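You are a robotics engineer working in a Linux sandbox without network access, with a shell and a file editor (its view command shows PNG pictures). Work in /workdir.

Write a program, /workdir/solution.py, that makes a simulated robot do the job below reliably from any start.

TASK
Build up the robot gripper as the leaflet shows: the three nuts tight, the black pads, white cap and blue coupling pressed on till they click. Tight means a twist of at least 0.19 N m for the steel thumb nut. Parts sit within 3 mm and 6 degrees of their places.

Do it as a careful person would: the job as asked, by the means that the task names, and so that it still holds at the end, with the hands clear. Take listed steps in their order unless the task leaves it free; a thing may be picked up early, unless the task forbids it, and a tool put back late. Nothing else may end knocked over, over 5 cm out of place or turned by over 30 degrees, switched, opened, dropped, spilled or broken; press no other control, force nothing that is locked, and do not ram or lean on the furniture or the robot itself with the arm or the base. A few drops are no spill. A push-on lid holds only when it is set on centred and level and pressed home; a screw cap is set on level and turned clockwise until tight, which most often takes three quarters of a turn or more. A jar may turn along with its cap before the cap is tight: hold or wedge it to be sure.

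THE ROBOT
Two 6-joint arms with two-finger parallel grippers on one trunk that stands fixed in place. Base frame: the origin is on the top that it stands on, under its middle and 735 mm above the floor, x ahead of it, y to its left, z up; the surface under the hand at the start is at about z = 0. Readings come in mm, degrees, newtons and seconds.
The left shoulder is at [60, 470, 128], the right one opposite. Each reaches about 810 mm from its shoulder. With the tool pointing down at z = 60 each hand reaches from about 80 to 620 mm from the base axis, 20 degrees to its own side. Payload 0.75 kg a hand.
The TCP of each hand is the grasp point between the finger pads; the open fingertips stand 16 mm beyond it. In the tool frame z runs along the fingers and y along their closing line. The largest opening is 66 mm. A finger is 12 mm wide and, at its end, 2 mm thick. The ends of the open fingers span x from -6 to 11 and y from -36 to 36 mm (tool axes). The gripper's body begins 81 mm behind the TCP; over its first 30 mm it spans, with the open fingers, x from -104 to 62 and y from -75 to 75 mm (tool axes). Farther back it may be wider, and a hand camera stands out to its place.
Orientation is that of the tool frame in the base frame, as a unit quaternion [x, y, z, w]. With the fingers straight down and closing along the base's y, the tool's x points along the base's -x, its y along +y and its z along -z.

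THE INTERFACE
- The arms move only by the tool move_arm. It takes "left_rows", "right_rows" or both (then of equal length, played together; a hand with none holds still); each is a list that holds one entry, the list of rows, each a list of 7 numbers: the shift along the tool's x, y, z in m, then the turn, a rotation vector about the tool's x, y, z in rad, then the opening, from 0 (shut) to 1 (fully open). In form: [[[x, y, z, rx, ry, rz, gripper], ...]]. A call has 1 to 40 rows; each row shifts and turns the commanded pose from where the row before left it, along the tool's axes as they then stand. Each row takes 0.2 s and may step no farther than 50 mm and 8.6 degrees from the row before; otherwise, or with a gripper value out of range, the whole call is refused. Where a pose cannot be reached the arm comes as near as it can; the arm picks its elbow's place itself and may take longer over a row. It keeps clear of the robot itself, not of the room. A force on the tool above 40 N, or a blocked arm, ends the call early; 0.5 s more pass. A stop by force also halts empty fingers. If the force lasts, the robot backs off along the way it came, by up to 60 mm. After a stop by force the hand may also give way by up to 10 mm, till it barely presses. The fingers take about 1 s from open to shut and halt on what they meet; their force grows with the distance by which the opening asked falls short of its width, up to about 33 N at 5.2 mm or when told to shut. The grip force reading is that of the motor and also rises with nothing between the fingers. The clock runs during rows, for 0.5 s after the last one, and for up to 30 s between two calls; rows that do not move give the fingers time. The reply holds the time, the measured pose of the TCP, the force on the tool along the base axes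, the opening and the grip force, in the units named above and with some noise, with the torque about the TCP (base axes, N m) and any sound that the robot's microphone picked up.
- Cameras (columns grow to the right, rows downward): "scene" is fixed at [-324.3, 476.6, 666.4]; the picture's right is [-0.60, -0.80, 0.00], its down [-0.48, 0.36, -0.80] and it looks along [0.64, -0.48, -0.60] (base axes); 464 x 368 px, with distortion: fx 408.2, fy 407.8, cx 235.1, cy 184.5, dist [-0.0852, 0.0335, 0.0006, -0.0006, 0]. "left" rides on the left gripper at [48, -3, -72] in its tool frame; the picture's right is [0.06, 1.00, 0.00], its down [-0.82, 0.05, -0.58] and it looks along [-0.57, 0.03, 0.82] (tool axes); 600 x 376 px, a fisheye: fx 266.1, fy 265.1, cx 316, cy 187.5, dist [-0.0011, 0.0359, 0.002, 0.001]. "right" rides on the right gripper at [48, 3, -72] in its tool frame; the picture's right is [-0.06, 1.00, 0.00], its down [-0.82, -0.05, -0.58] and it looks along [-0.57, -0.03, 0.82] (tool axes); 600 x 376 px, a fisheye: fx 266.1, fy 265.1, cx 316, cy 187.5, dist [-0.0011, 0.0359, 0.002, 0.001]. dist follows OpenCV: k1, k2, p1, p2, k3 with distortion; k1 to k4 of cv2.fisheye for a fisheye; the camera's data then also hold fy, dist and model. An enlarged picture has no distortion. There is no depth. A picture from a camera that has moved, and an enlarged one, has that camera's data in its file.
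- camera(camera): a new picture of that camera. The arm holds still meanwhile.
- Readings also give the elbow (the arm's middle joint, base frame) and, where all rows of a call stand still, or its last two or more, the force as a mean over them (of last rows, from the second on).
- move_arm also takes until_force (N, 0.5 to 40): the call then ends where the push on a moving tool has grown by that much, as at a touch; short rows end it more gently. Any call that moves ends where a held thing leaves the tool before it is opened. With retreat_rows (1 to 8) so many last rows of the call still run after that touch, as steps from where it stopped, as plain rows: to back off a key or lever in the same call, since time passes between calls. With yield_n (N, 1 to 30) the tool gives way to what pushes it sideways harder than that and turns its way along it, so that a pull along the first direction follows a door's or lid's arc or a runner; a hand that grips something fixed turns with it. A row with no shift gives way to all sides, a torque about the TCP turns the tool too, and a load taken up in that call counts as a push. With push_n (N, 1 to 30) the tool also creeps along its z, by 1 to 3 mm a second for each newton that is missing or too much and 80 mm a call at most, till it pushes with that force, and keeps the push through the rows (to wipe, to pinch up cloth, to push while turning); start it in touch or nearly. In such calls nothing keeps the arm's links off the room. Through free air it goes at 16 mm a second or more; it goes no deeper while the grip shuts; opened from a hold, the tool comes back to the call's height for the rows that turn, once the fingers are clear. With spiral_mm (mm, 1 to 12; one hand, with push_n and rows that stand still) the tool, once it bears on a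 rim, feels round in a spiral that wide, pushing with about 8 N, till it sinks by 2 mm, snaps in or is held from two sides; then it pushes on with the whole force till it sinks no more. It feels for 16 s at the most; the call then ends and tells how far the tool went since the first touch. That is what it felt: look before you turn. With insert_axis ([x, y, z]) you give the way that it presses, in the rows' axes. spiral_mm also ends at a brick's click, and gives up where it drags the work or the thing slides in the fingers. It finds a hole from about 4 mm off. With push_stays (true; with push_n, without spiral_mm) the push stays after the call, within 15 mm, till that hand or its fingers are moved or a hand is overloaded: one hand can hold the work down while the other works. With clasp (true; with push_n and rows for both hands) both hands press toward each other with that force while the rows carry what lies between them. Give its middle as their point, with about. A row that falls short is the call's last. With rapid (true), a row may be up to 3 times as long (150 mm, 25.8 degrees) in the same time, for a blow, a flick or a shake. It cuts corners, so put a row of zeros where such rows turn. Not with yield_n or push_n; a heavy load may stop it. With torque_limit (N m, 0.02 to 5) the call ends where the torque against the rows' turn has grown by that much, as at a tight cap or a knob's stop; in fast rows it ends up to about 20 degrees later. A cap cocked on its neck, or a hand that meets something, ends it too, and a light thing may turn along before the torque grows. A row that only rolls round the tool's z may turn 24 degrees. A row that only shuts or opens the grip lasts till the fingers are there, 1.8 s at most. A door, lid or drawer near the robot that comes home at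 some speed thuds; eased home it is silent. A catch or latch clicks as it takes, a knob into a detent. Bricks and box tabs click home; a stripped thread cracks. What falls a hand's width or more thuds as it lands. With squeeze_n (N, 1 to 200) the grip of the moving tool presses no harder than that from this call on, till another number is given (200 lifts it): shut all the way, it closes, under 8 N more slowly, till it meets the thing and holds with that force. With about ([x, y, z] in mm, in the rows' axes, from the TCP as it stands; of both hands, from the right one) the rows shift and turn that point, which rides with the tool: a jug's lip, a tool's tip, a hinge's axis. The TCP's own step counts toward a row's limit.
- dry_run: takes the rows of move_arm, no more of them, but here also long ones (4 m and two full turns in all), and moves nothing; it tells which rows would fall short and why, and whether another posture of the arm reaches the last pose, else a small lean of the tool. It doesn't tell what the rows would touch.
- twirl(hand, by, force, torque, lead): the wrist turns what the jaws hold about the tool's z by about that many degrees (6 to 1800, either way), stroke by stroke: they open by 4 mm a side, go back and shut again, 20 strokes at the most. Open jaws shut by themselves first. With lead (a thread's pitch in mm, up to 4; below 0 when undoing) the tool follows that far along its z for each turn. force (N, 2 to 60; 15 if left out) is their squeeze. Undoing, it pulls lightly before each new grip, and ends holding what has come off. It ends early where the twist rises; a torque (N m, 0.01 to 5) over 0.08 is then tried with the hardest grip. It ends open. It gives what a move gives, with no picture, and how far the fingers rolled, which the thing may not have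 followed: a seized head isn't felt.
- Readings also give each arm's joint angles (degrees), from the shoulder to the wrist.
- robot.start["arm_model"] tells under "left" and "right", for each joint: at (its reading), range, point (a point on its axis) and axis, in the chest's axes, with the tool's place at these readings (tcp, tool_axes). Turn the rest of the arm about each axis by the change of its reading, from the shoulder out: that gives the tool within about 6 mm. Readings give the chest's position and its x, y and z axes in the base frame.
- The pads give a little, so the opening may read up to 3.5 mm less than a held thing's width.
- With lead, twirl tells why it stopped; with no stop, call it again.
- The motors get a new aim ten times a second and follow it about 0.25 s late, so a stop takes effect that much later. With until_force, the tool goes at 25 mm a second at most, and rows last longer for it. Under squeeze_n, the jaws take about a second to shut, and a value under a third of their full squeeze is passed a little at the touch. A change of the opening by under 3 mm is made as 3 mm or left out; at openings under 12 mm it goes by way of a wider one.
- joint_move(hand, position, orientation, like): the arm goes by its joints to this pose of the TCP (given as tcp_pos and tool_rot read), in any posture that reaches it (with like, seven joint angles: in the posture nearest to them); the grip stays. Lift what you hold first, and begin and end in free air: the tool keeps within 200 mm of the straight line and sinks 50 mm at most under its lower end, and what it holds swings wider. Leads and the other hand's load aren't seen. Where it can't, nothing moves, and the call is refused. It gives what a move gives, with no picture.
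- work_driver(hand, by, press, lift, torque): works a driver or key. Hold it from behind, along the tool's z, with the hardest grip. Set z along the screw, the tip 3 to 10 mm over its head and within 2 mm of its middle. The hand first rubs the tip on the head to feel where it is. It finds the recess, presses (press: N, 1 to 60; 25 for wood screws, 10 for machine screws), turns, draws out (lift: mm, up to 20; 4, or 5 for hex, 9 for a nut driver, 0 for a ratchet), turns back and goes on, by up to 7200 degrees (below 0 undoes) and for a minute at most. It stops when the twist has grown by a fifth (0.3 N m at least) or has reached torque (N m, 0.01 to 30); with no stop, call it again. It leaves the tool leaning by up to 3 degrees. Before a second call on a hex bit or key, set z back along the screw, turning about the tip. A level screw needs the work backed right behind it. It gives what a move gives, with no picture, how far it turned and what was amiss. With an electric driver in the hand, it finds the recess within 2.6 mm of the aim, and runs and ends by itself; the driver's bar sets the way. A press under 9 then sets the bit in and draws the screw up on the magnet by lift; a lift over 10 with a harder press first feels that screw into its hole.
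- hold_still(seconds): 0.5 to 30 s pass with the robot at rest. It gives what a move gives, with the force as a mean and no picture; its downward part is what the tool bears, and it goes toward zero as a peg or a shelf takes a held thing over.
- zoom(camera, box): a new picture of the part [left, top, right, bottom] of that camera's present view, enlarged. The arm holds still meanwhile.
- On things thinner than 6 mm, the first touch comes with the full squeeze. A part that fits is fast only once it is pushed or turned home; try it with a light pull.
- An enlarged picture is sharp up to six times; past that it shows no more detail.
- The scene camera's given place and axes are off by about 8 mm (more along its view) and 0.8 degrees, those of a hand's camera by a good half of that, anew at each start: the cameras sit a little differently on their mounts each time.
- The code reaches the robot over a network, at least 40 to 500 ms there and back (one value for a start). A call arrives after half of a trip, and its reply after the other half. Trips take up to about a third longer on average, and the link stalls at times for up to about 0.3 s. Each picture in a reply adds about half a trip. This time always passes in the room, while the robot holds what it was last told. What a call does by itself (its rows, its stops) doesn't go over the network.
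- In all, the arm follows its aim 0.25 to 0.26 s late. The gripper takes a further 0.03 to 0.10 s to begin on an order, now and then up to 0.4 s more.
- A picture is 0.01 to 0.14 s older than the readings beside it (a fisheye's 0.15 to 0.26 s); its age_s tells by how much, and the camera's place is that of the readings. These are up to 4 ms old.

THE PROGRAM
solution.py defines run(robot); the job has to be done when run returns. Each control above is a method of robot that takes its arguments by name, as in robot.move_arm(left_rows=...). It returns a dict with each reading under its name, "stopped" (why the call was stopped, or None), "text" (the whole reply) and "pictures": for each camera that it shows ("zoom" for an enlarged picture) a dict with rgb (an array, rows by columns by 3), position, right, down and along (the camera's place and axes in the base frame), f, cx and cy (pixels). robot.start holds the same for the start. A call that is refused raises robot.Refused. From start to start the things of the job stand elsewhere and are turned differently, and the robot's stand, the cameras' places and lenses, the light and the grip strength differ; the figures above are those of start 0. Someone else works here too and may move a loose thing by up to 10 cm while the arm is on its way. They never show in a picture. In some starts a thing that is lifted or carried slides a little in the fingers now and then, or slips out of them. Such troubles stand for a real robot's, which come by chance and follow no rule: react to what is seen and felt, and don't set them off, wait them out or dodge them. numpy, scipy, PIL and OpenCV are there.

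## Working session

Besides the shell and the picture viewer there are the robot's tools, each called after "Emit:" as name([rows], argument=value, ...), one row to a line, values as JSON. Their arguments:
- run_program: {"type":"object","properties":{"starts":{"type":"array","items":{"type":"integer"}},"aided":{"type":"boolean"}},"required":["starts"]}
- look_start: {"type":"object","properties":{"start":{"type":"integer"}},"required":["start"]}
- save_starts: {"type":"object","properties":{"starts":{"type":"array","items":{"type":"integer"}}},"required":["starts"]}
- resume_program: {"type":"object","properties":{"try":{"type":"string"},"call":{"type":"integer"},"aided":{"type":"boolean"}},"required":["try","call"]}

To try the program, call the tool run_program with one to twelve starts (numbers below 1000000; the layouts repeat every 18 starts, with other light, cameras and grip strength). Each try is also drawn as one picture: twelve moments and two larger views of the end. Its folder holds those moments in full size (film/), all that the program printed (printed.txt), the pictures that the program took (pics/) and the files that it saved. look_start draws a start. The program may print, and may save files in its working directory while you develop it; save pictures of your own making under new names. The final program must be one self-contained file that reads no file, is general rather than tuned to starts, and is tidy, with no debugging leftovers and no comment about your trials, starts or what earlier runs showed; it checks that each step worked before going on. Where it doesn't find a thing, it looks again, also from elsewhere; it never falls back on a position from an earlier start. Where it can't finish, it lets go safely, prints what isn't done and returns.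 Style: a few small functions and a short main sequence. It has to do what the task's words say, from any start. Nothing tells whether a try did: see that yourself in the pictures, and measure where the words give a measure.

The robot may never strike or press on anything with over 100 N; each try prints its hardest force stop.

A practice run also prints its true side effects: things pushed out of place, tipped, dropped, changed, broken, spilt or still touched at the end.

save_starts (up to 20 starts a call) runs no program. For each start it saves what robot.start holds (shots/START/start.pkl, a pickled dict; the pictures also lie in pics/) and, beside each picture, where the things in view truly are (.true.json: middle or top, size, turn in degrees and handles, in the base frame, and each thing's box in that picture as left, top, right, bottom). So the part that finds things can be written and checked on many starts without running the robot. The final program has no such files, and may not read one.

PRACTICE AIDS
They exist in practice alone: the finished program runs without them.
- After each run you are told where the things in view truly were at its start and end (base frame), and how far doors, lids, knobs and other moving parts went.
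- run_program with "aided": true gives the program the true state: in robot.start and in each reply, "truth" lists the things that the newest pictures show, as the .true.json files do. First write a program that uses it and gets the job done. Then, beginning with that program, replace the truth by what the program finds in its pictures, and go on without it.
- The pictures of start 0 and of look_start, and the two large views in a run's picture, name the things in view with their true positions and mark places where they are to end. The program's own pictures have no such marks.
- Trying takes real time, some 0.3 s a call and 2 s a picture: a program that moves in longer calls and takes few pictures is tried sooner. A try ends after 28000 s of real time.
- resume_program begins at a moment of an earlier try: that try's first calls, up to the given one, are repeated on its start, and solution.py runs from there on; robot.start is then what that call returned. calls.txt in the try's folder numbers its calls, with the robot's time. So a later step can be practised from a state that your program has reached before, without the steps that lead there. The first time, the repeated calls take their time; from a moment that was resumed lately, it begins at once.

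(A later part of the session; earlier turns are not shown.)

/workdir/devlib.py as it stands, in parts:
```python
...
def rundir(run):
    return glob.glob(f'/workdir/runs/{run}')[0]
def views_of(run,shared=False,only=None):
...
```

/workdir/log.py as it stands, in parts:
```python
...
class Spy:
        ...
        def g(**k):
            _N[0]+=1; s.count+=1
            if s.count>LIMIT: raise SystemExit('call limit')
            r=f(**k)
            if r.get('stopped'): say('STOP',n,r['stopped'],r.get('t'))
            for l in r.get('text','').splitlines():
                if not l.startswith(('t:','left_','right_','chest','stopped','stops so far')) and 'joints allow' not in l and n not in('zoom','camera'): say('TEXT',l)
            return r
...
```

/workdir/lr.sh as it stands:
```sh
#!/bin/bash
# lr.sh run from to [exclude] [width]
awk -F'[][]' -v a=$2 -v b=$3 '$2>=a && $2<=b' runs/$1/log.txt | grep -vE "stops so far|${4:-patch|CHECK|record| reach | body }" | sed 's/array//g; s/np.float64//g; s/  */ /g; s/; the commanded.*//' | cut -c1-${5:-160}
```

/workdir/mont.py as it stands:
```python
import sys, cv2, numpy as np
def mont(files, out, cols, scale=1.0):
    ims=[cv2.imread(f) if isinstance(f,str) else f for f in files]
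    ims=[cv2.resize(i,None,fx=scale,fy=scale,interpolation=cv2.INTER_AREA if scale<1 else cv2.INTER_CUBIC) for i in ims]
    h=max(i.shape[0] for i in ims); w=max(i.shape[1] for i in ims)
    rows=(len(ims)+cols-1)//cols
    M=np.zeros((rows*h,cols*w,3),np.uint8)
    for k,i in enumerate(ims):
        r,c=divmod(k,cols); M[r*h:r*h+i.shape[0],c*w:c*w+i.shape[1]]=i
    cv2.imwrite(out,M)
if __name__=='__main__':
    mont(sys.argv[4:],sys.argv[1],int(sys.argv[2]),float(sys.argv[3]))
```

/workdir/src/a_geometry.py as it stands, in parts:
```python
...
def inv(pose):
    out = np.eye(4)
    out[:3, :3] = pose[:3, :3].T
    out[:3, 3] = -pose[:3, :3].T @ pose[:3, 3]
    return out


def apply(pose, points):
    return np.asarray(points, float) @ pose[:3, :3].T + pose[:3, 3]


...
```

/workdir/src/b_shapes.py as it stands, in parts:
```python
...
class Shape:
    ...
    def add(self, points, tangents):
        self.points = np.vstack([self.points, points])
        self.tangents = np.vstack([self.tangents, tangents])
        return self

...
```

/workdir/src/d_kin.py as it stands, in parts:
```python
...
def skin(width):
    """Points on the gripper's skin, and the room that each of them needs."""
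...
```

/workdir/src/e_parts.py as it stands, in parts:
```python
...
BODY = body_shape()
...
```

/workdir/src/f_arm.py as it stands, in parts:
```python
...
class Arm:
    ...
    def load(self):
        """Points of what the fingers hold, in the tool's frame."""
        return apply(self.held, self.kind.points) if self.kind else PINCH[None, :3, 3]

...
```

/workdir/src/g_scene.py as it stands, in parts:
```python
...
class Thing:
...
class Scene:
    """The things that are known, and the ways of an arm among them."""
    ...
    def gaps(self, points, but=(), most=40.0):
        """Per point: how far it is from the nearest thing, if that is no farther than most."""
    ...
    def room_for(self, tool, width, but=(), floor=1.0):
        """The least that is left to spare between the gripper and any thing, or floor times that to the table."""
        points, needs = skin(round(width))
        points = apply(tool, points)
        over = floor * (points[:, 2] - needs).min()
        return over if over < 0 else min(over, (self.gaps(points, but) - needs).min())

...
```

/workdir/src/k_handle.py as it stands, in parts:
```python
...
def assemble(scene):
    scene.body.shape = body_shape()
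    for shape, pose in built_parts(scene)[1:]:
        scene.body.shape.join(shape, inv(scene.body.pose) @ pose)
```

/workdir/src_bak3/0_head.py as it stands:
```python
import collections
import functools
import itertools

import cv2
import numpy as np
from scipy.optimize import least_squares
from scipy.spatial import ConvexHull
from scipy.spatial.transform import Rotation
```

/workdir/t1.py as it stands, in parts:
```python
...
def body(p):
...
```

View /workdir/runs/028_start2/film.png

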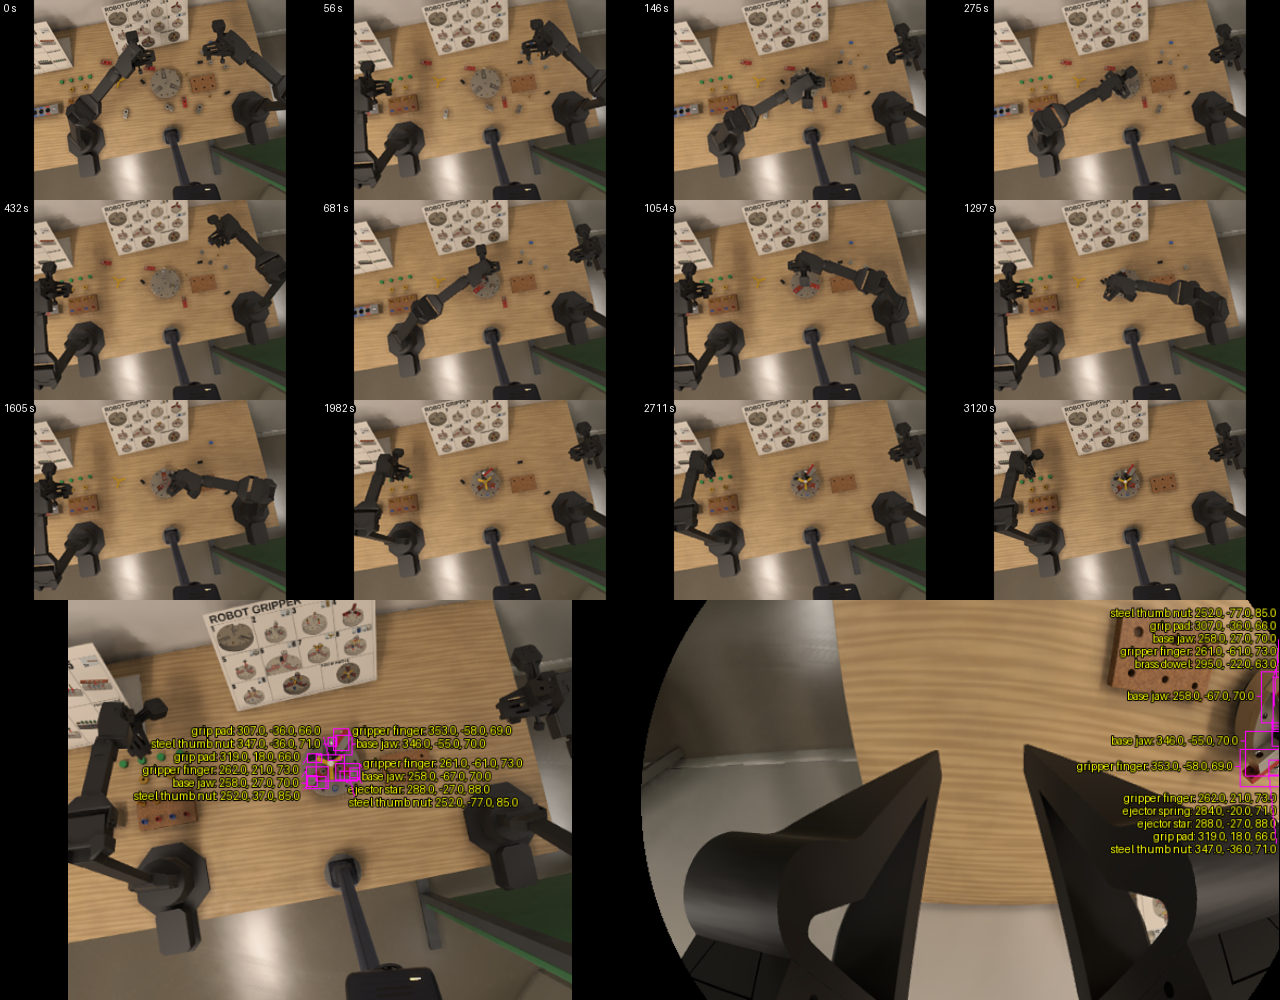

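```bash
cd /workdir && ./lr.sh 028_start2 776 830 'patch|CHECK|record| body '; cat > sh.py <<'EOF'
from devlib import *
run=sys.argv[1]; a=sys.argv[2:]
only=set()
for x in a:
    if '-' in x: p,q=map(int,x.split('-')); only|=set(range(p,q+1))
    else: only.add(int(x))
vs=views_of(run,only=only); print([v.n for v in vs])
ims=[cv2.putText(np.ascontiguousarray(np.uint8(255*(v.rgb[:,:,::-1]/255.)**0.75)),str(v.n),(10,40),0,1.3,(0,255,255),2) for v in vs]
mont(ims,'v/a.png',min(4,len(ims)),0.6 if len(ims)>2 else 0.9)
EOF
python3 sh.py 028_start2 778-830
```

```text
[776] inspect [-0.26 0.53 1.07 -0.07 -0.07 -0. ] 0.92 0.82 21
[776] == spring spring right 61 [367.44 -22.33 12.41]
[779] seen 0.93 [366.28 -24.26 12.26] right cost 67 g0 w15 take 52 tilt 16 open 8 put 15 tilt 16 open 8
[782] reach [15.78 -6.54 8.22] 2.46
[783] reach [15.89 -8.53 6.41] 2.79
[784] closer 0.79 [ 2.53 -0.59 2.01 -0.07 -0.13 0.01] z -3.1
[785] reach [14.05 -9.94 -2.49] 1.86
[786] reach [ 13.62 -10.44 -2.04] 2.28
[787] reach [ 13.67 -10.29 -2.08] 1.98
[788] reach [ 13.63 -10.28 -1.76] 2.0
[789] reach [ 13.65 -10.26 -1.79] 1.85
[790] reach [ 13.3 -10.07 1.54] 1.63
[794] MISHAP the fingers have not got round the part
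[798] == spring spring right 74 [366.28 -24.26 12.26]
[800] seen 1.04 [367.54 -23.71 12.22] right cost 62 g0 w15 take 45 tilt 16 open 8 put 17 tilt 16 open 8
[802] reach [-2.82 0.88 12.72] 1.28
[803] reach [ 2.7 1.37 -10.2 ] 1.03
[804] closer 0.0 [ 0. -0. -0. 0. 0. -0.] z -0.5
[804] MISHAP the part does not show under the fingers
[808] == spring spring right 101 [367.48 -23.25 12.44]
[810] seen 0.94 [366.62 -24.01 12.44] right cost 104 g0 w15 take 89 tilt 16 open 8 put 15 tilt 16 open 8
[812] reach [0.3 1.98 4.42] 0.38
[813] reach [-0.22 0.06 -1.07] 0.17
[814] closer 0.85 [ 0.83 0. 1.43 0.01 -0.12 -0. ] z -1.9
[815] reach [-0.85 -1.78 -4.29] 0.39
[816] reach [ 1.14 -0.22 0.31] 0.32
[817] reach [-0.55 0.65 2.43] 0.12
[818] reach [0.21 1.43 0.69] 0.33
[819] reach [0.78 0.93 1.92] 0.44
[820] reach [-0.09 -1.97 -1.46] 0.42
[823] shut 14.0 of 15 16.0 off [-1.71 0.42 -0.11]
[826] held [(([-0.49, 0.03, -0.55, -0.33, -1.27, 0.09]), 0.82), (([-0.86, 0.03, 0.21, 0.26, -6.19, -0.09]), 0.82)]
[828] reach [-0.2 -0.55 4.53] 0.67
[829] held [(([-0.19, 0.04, 0.12, -0.31, 0.9 , 0.07]), 0.75), (([-1.1 , -0.18, 1.86, -0.53, -2.79, 0.19]), 0.75)]
[830] off [-0.54 0.23 14.45 0.64 0.22 0.07]
[779, 784, 798, 800, 804, 808, 810, 814, 826, 829, 830]
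```

View /workdir/v/a.png

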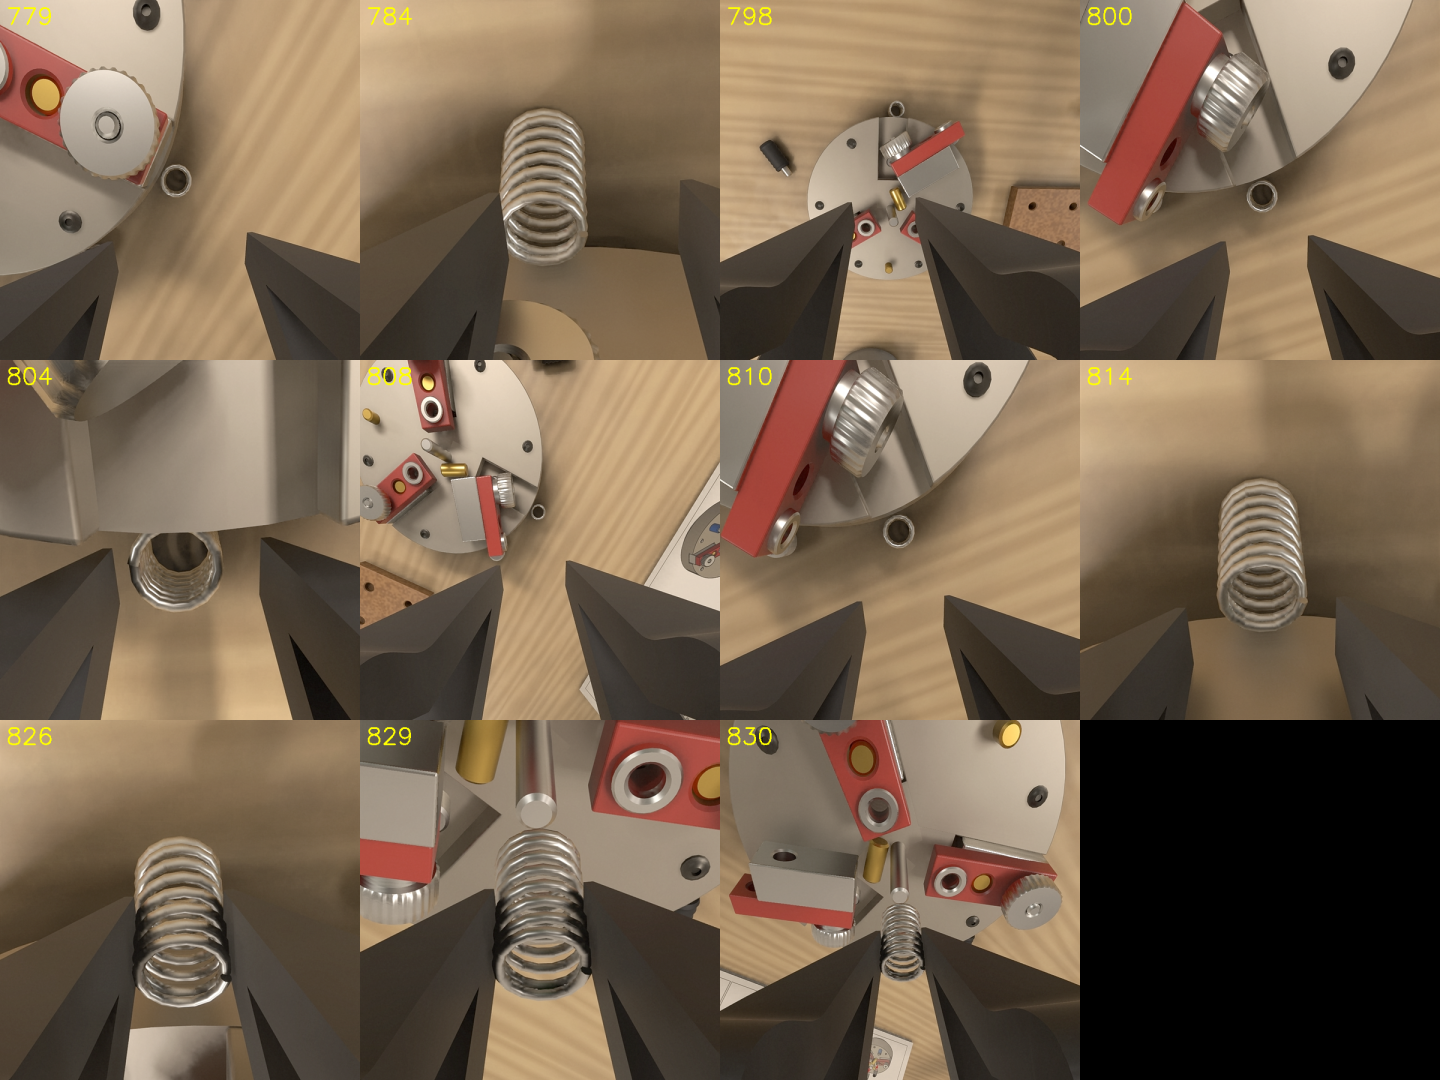

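```bash
cd /workdir && cat > t33.py <<'EOF'
from devlib import *
st=pickle.load(open(rundir('028_start2')+'/ck_12.pkl','rb'))
sc=Scene([]); sc.body=Thing(BODY,st['body']); sc.built=st['built']; assemble(sc); sc.things=[sc.body]
for v in views_of('028_start2',only={784,814}):
    T=v.tool; print(T[:3].round(2), v.width, 'room',sc.room_for(T,v.width))
    for name,p in dict(post=[0,0,44.6],nut=[66,0,35],nutrim=[78.8,0,35],nutlow=[78.8,0,20],fin=[78,10.9,20],fin2=[78,-10.9,20],rim=[79.5,13,0],nut2=[-33,57,35],nut3=[-33,-57,35]).items():
        print('  ',name,apply(inv(T)@sc.body.pose,p))
    pts,needs=skin(round(v.width)); g=sc.gaps(apply(T,pts))-needs
    for k in np.argsort(g)[:4]: print('   skin',pts[k],round(g[k],1))
EOF
python3 t33.py; ls runs/028_start2/film | head -20
```

```text
[[  0.96  -0.04  -0.26 382.34]
 [ -0.04  -1.     0.01 -32.57]
 [ -0.26  -0.    -0.97  52.28]] 23.5 room 13.001787017428214
   post [-112.63   -9.5   -20.84]
   nut [-46.48 -13.13 -28.56]
   nutrim [-34.13 -13.84 -31.86]
   nutlow [-30.26 -13.79 -17.36]
   fin [-31.61 -24.63 -16.96]
   fin2 [-30.46  -2.86 -17.35]
   rim [-25.11 -26.73   2.01]
   nut2 [-144.99  -64.54   -2.06]
   nut3 [-138.98   49.28   -4.08]
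   skin [-10.15 -14.55 -13.2 ] 13.0
   skin [ -8.56 -14.04  -7.2 ] 13.0
   skin [ -7.24 -13.62  -2.2 ] 13.0
   skin [ -5.91 -13.19   2.8 ] 13.4
[[  0.96  -0.    -0.28 366.84]
 [  0.    -1.     0.   -23.81]
 [ -0.28  -0.    -0.96  47.25]] 23.2 room 1.2701190602936765
   post [-98.97  -5.14 -28.28]
   nut [-32.87  -5.95 -37.1 ]
   nutrim [-20.56  -6.12 -40.61]
   nutlow [-16.45  -6.07 -26.18]
   fin [-17.35 -16.96 -25.89]
   fin2 [-17.09   4.84 -26.03]
   rim [-10.45 -19.02  -7.05]
   nut2 [-128.74  -61.68   -9.65]
   nut3 [-127.42   52.31  -10.38]
   skin [ -5.91 -17.7    2.8 ] 1.3
   skin [ -2.2 -11.5  16.8] 1.4
   skin [ -3.   -11.76  13.8 ] 1.4
   skin [ -3.79 -12.01  10.8 ] 1.4
00_0s.png
01_56s.png
02_146s.png
03_275s.png
04_432s.png
05_681s.png
06_1054s.png
07_1297s.png
08_1605s.png
09_1982s.png
10_2711s.png
11_3120s.png
```

```bash
cd /workdir && ./lr.sh 028_start5 596 625 'patch|CHECK|record| body |held'; echo; ./lr.sh 028_start8 538 562 'patch|CHECK|record| body |held'; echo;  ./lr.sh 028_start0 778 806 'patch|CHECK|record| body |held'; ls runs/028_start5
```

```text
[601] inspect [-0.18 -0.17 -1.25 0.1 -0.1 -0. ] 0.56 0.88 27
[601] regrip [-2.06 -1.57 -2.97]
[602] reach [-0.98 0.43 -0.79] 0.25
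[603] reach [ 1.42 -0.47 -0.37] 0.19
[604] reach [ 0.42 -0.07 0.81] 0.2
[610] STOP move_arm stopped in row 24 (right hand): the force on the tool passed its limit at 54 N (the readings are from after the stop)
[610] MISHAP stopped in row 24 (right hand): the force on the tool passed its limit at 54 N (the readings are from after the stop)
[616] inspect [0. 0. 0. 0. 0. 0.] 0.0 0.0 59
[618] inspect [-0.16 0.61 1.71 -0.58 0.1 0. ] 0.95 0.87 16
[625] inspect [ 0.02 0.1 1.41 -0.3 0.09 0. ] 0.77 0.81 19
[625] regrip [-0.47 1.37 36.79]

[544] inspect [-0.25 0.14 1.8 -0.27 -0.28 0. ] 0.78 0.75 28
[544] regrip [ 0.54 -0.72 -2.82]
[545] reach [ 0.53 0.49 -1.37] 0.16
[551] STOP move_arm stopped in row 24 (right hand): the force on the tool passed its limit at 54 N (the readings are from after the stop)
[551] MISHAP stopped in row 24 (right hand): the force on the tool passed its limit at 54 N (the readings are from after the stop)
[557] inspect [0. 0. 0. 0. 0. 0.] 0.0 0.0 64
[559] inspect [-0.27 0.31 1.35 -0.09 -0.24 -0. ] 0.87 0.87 17

[779] off [ 0.13 -0.33 4.23 -0.04 0.03 0.19]
[780] lower 15.6 [-0.25 -0.1 13.61 0.08 -0.03] [1.7, -2.6, 1.9] False
[781] lower 11.6 [-0.33 -0.38 12.01 0.09 -0.05] [-0.4, -0.7, 3.3] False
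[782] lower 7.6 [-0.18 -0.56 6.82 0.03 -0.01] [-0.3, -1.5, 2.0] False
[783] lower 3.6 [-0.14 -0.7 3.62 0.03 -0.02] [-0.1, -0.9, 2.8] False
[784] lower -1.5 [-0.13 -0.82 -0.67 -0.07 0.05] [3.6, -5.0, 12.5] False
[787] inspect [-0.2 0.04 -0.17 -0.11 -0.94 0.08] 0.87 0.93 33
[787] == blue coupling blue coupling right 233 [ 285.19 -106.15 7.71]
[790] seen 0.68 [ 285.24 -106.52 8.92] right cost 209 g67 w16 take 115 tilt 52 open 5 put 27 tilt 38 open 12
[792] STOP move_arm stopped in row 6 (right hand): the force on the tool passed its limit at 40 N (the readings are from after the stop)
[792] MISHAP stopped in row 6 (right hand): the force on the tool passed its limit at 40 N (the readings are from after the stop)
[797] == blue coupling blue coupling right 249 [ 285.24 -106.52 8.92]
[799] seen 0.71 [ 285.26 -106.89 9.36] right cost 224 g67 w16 take 129 tilt 52 open 5 put 27 tilt 38 open 12
[801] STOP move_arm stopped in row 7 (right hand): the force on the tool passed its limit at 40 N (the readings are from after the stop)
[801] MISHAP stopped in row 7 (right hand): the force on the tool passed its limit at 40 N (the readings are from after the stop)
[806] == blue coupling blue coupling right 228 [ 285.26 -106.89 9.36]
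calls.txt
ck_0.pkl
ck_0h.pkl
ck_0i.pkl
ck_1.pkl
ck_10.pkl
ck_10h.pkl
ck_10i.pkl
ck_11.pkl
ck_11h.pkl
ck_11i.pkl
ck_11s.pkl
ck_12.pkl
ck_12h.pkl
ck_12i.pkl
ck_13.pkl
ck_13h.pkl
ck_13i.pkl
ck_14.pkl
ck_14h.pkl
ck_14i.pkl
ck_14s.pkl
ck_15.pkl
ck_15h.pkl
ck_15i.pkl
ck_16.pkl
ck_16h.pkl
ck_16i.pkl
ck_17.pkl
ck_17h.pkl
ck_17i.pkl
ck_17s.pkl
ck_18.pkl
ck_18h.pkl
ck_18i.pkl
ck_18s.pkl
ck_19.pkl
ck_1h.pkl
ck_1i.pkl
ck_2.pkl
ck_2h.pkl
ck_2i.pkl
ck_3.pkl
ck_3h.pkl
ck_3i.pkl
ck_4.pkl
ck_4h.pkl
ck_4i.pkl
ck_5.pkl
ck_5h.pkl
ck_5i.pkl
ck_6.pkl
ck_6h.pkl
ck_6i.pkl
ck_7.pkl
ck_7h.pkl
ck_7i.pkl
ck_8.pkl
ck_8h.pkl
ck_8i.pkl
ck_9.pkl
ck_9h.pkl
ck_9i.pkl
film
film.png
log.txt
pics
printed.txt
shots.pkl
solution.py
```

```bash
cd /workdir && python3 -c "
import cv2
from mont import mont
a=[cv2.imread('runs/028_start2/film/%s'%f) for f in ('00_0s.png','04_432s.png','05_681s.png','08_1605s.png')]
print(a[0].shape)
mont(a,'v/a.png',2,1.7)"
```

```text
(400, 640, 3)
```

View /workdir/v/a.png

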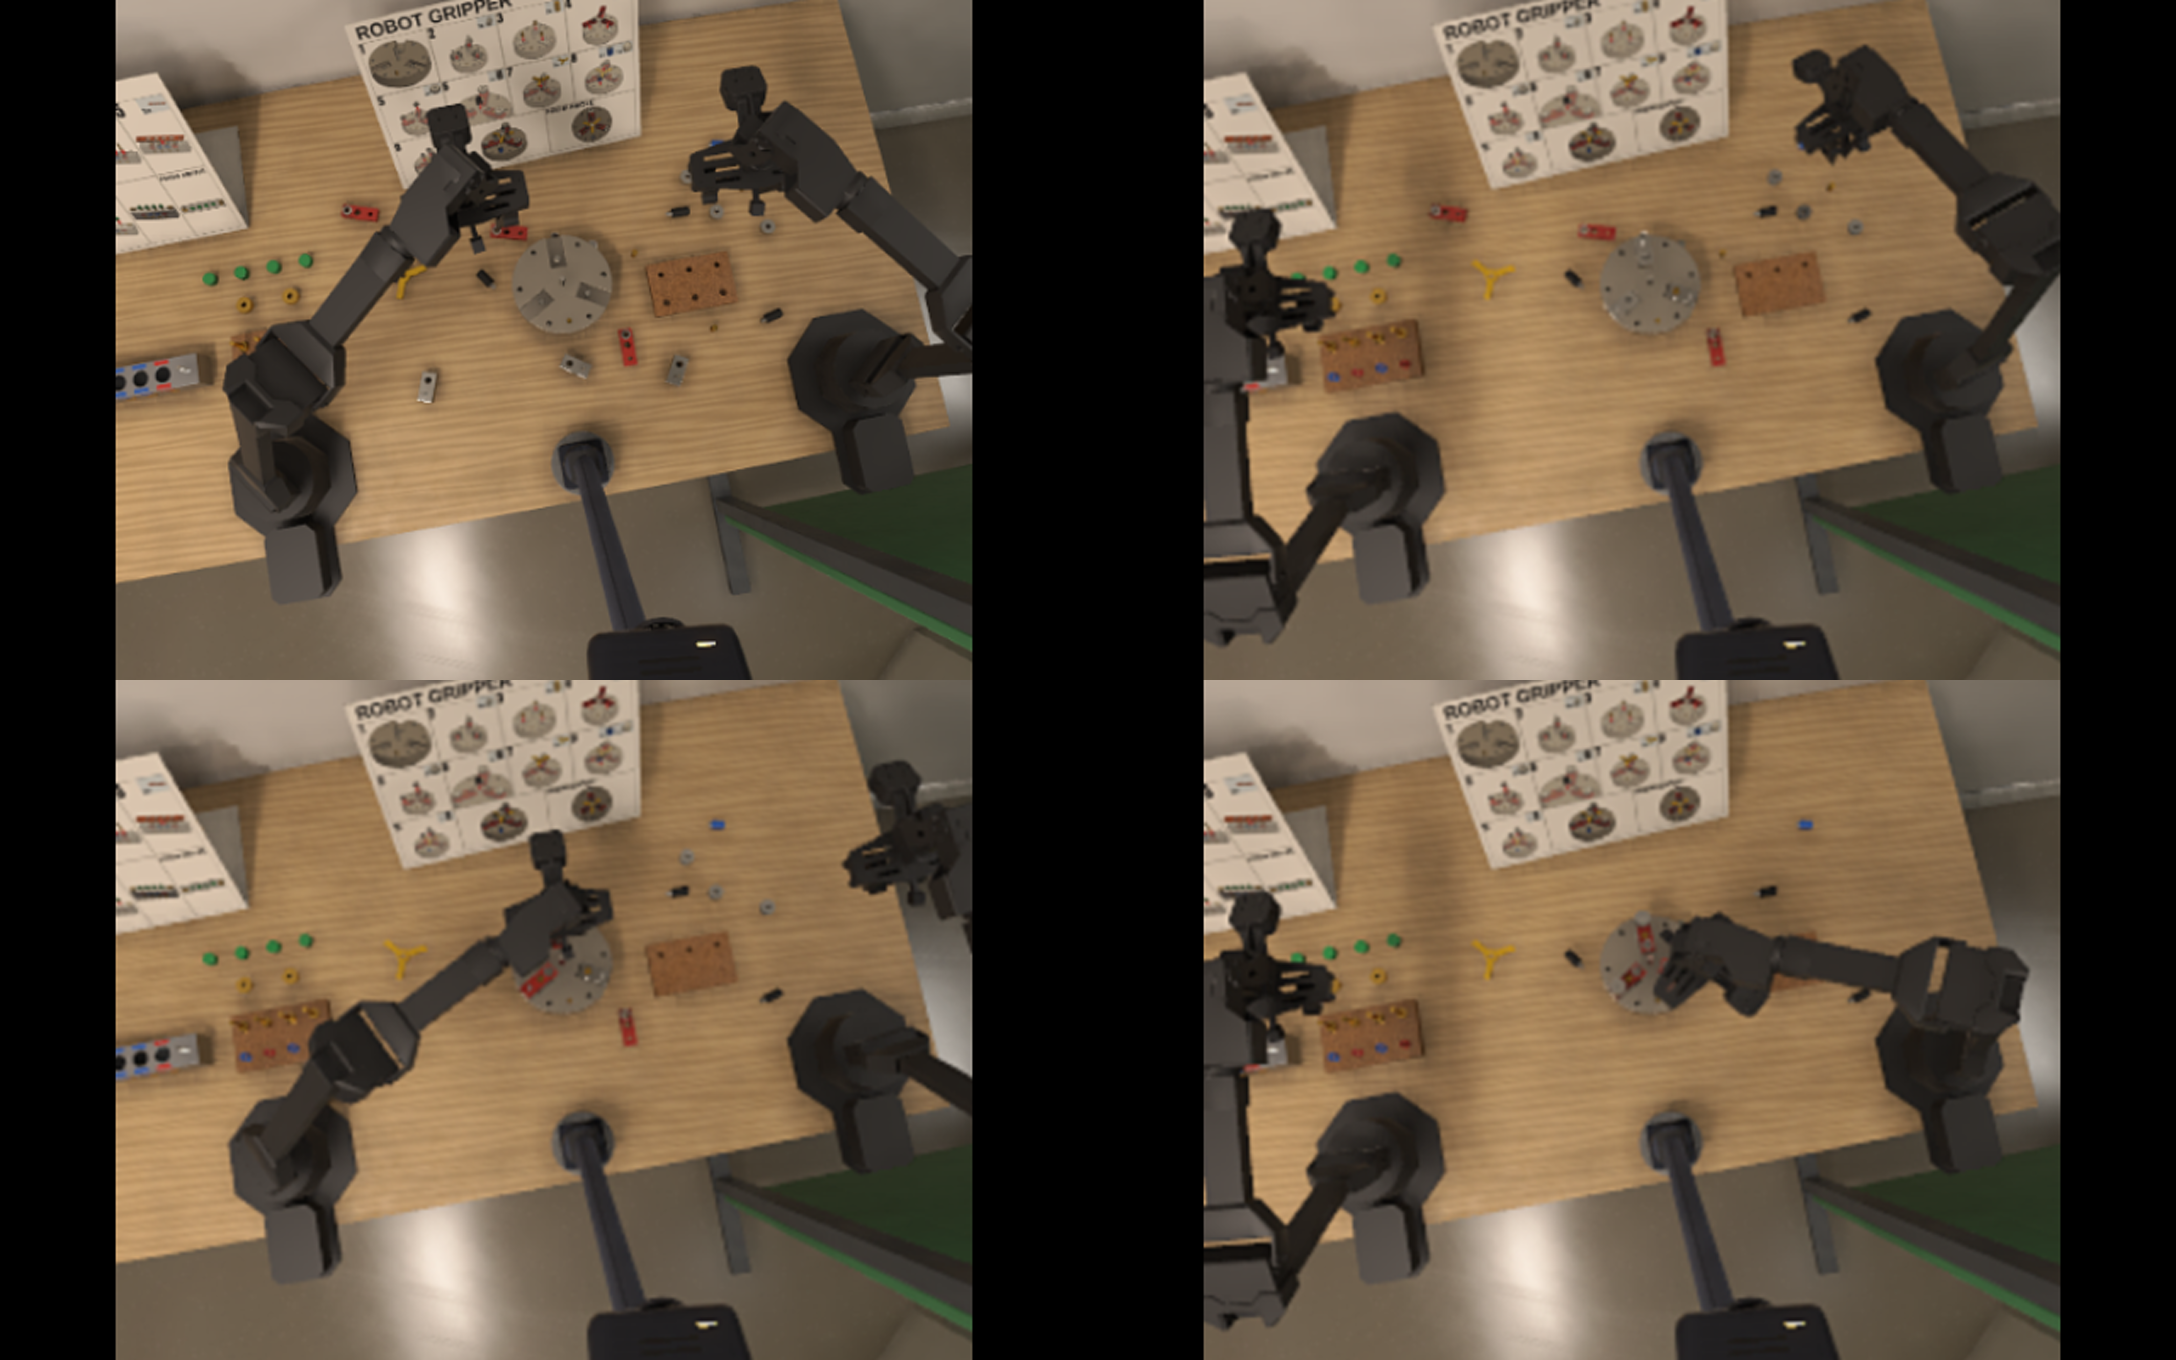

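```bash
cd /workdir && ls && wc -l src/*.py && cat src/0_head.py src/a_geometry.py src/b_shapes.py
```

```text
ba0.py
build.py
cal1.pkl
cal2.pkl
cal3.pkl
cal4.pkl
det.sh
dev0.py
devlib.py
devlib_old.py
ed.py
ev.sh
kin.py
lg.sh
log.py
log.txt
lr.sh
mon.sh
mont.py
pics
runs
sh.py
shots
solution.py
src
src_bak1
src_bak2
src_bak3
start0
t1.py
t10.py
t11.py
t12.py
t13.py
t14.py
t15.py
t16.py
t17.py
t18.py
t19.py
t2.py
t20.py
t21.py
t22.py
t23.py
t24.py
t25.py
t26.py
t27.py
t28.py
t29.py
t3.py
t30.py
t31.py
t32.py
t33.py
t4.py
t5.py
t6.py
t7.py
t8.py
t9.py
v
x1.py
x2.py
x3.py
x4.py
x5.py
x6.py
x7.py
   12 src/0_head.py
   70 src/a_geometry.py
   84 src/b_shapes.py
  181 src/c_vision.py
  108 src/d_kin.py
  126 src/e_parts.py
  163 src/f_arm.py
   97 src/g_scene.py
  148 src/h_calib.py
  191 src/i_find.py
  118 src/j_plan.py
  235 src/k_handle.py
   79 src/l_fasten.py
  130 src/m_main.py
 1742 total
import collections
import contextlib
import functools
import itertools

import cv2
import numpy as np
from scipy.optimize import least_squares
from scipy.spatial import ConvexHull
from scipy.spatial.transform import Rotation


# ---------------------------------------------------------------- geometry
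# Lengths are in mm and angles in degrees; a pose is a 4 x 4 matrix.

def unit(v):
    v = np.asarray(v, float)
    return v / (np.linalg.norm(v, axis=-1, keepdims=True) + 1e-12)


def turn(vector):
    pose = np.eye(4)
    pose[:3, :3] = cv2.Rodrigues(np.radians(np.asarray(vector, float)))[0]
    return pose


def rx(angle):
    return turn([angle, 0, 0])


def ry(angle):
    return turn([0, angle, 0])


def rz(angle):
    return turn([0, 0, angle])


def shift(x=0.0, y=0.0, z=0.0):
    pose = np.eye(4)
    pose[:3, 3] = x, y, z
    return pose


def nudge(six):
    """The pose that a shift and a rotation vector make."""
    pose = turn(six[3:])
    pose[:3, 3] = six[:3]
    return pose


def six_of(pose):
    return np.r_[pose[:3, 3], Rotation.from_matrix(pose[:3, :3]).as_rotvec(degrees=True)]


def inv(pose):
    out = np.eye(4)
    out[:3, :3] = pose[:3, :3].T
    out[:3, 3] = -pose[:3, :3].T @ pose[:3, 3]
    return out


def apply(pose, points):
    return np.asarray(points, float) @ pose[:3, :3].T + pose[:3, 3]


def yaw_of(pose):
    return np.degrees(np.arctan2(pose[1, 0], pose[0, 0]))


def wrap(angle, period=360.0):
    return (angle + period / 2) % period - period / 2


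def angle_between(a, b):
    return np.degrees(np.arccos(np.clip(unit(a) @ unit(b), -1, 1)))


def distance(a, b):
    return np.linalg.norm(a[:3, 3] - b[:3, 3])


# ---------------------------------------------------------------- shapes

class Shape:
    """Edges to look for in pictures, and convex solids that hide things or stand in the way."""

    def __init__(self, pitch=1.0):
        self.pitch = pitch
        self.points, self.tangents = np.zeros((0, 3)), np.zeros((0, 3))
        self.solids, self.corners, self.rods, self.radius = [], [], [], 0.0

    def add(self, points, tangents):
        self.points = np.vstack([self.points, points])
        self.tangents = np.vstack([self.tangents, tangents])
        return self

    def line(self, a, b):
        a, b = np.array(a, float), np.array(b, float)
        count = max(2, int(np.linalg.norm(b - a) / self.pitch))
        share = (np.arange(count)[:, None] + 1) / (count + 1)
        return self.add(a + share * (b - a), np.tile(unit(b - a), (count, 1)))

    def path(self, corners, z, pose=np.eye(4)):
        corners = apply(pose, [(x, y, z) for x, y in corners])
        for a, b in zip(corners, corners[1:]):
            self.line(a, b)
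        return self

    def ring(self, radius, z, x=0.0, y=0.0, first=0.0, last=360.0):
        count = max(12, int(np.radians(last - first) * radius / self.pitch))
        a = np.radians(first + (np.arange(count) + 0.5) * (last - first) / count)
        return self.add(np.c_[x + radius * np.cos(a), y + radius * np.sin(a), np.full(count, z)],
                        np.c_[-np.sin(a), np.cos(a), np.zeros(count)])

    def hull(self, corners):
        planes = np.unique(ConvexHull(corners).equations.round(5), axis=0)
        self.solids.append(planes * [1, 1, 1, -1])
        self.corners.append(np.array(corners, float))
        self.radius = max(self.radius, np.linalg.norm(corners, axis=1).max())
        return self

    def block(self, xs, ys, zs, pose=np.eye(4)):
        return self.hull(apply(pose, list(itertools.product(xs, ys, zs))))

    def box(self, xs, ys, zs):
        rim = [(xs[i], ys[j]) for i, j in ((0, 0), (1, 0), (1, 1), (0, 1), (0, 0))]
        for x, y in rim[:4]:
            self.line((x, y, zs[0]), (x, y, zs[1]))
        return self.path(rim, zs[0]).path(rim, zs[1]).block(xs, ys, zs)

    def drum(self, radius, low, high, x=0.0, y=0.0):
        a = np.radians(np.arange(0, 360, 15))
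        return self.hull([(x + radius * np.cos(b), y + radius * np.sin(b), z) for b in a for z in (low, high)])

    def rod(self, radius, low, high, x=0.0, y=0.0):
        """A drum whose two sides show as edges."""
        self.rods.append((radius, low, high, x, y))
        return self.drum(radius, low, high, x, y)

    def join(self, other, pose):
        """Take in another shape that stands upright at that pose."""
        for corners in other.corners:
            self.hull(apply(pose, corners))
        self.rods += [(r, low + pose[2, 3], high + pose[2, 3], *apply(pose, [x, y, 0])[:2])
                      for r, low, high, x, y in other.rods]
        every = round(self.pitch / other.pitch)
        return self.add(apply(pose, other.points[::every]), other.tangents[::every] @ pose[:3, :3].T)

    def edges_from(self, eye):
        points, tangents = [self.points], [self.tangents]
        for radius, low, high, x, y in self.rods:
            count = max(2, int((high - low) / self.pitch))
            z = low + (np.arange(count) + 0.5) * (high - low) / count
            off = max(np.hypot(eye[0] - x, eye[1] - y), radius + 0.01)
            for side in (-1, 1):
                a = np.arctan2(eye[1] - y, eye[0] - x) + side * np.arccos(radius / off)
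                points.append(np.c_[0 * z + x + radius * np.cos(a), 0 * z + y + radius * np.sin(a), z])
                tangents.append(np.tile([0.0, 0.0, 1.0], (count, 1)))
        return np.vstack(points), np.vstack(tangents)

    def gaps(self, points):
        """For each point, a lower bound of its distance from the solids."""
        return np.min([(points @ planes[:, :3].T - planes[:, 3]).max(1) for planes in self.solids], 0)
```

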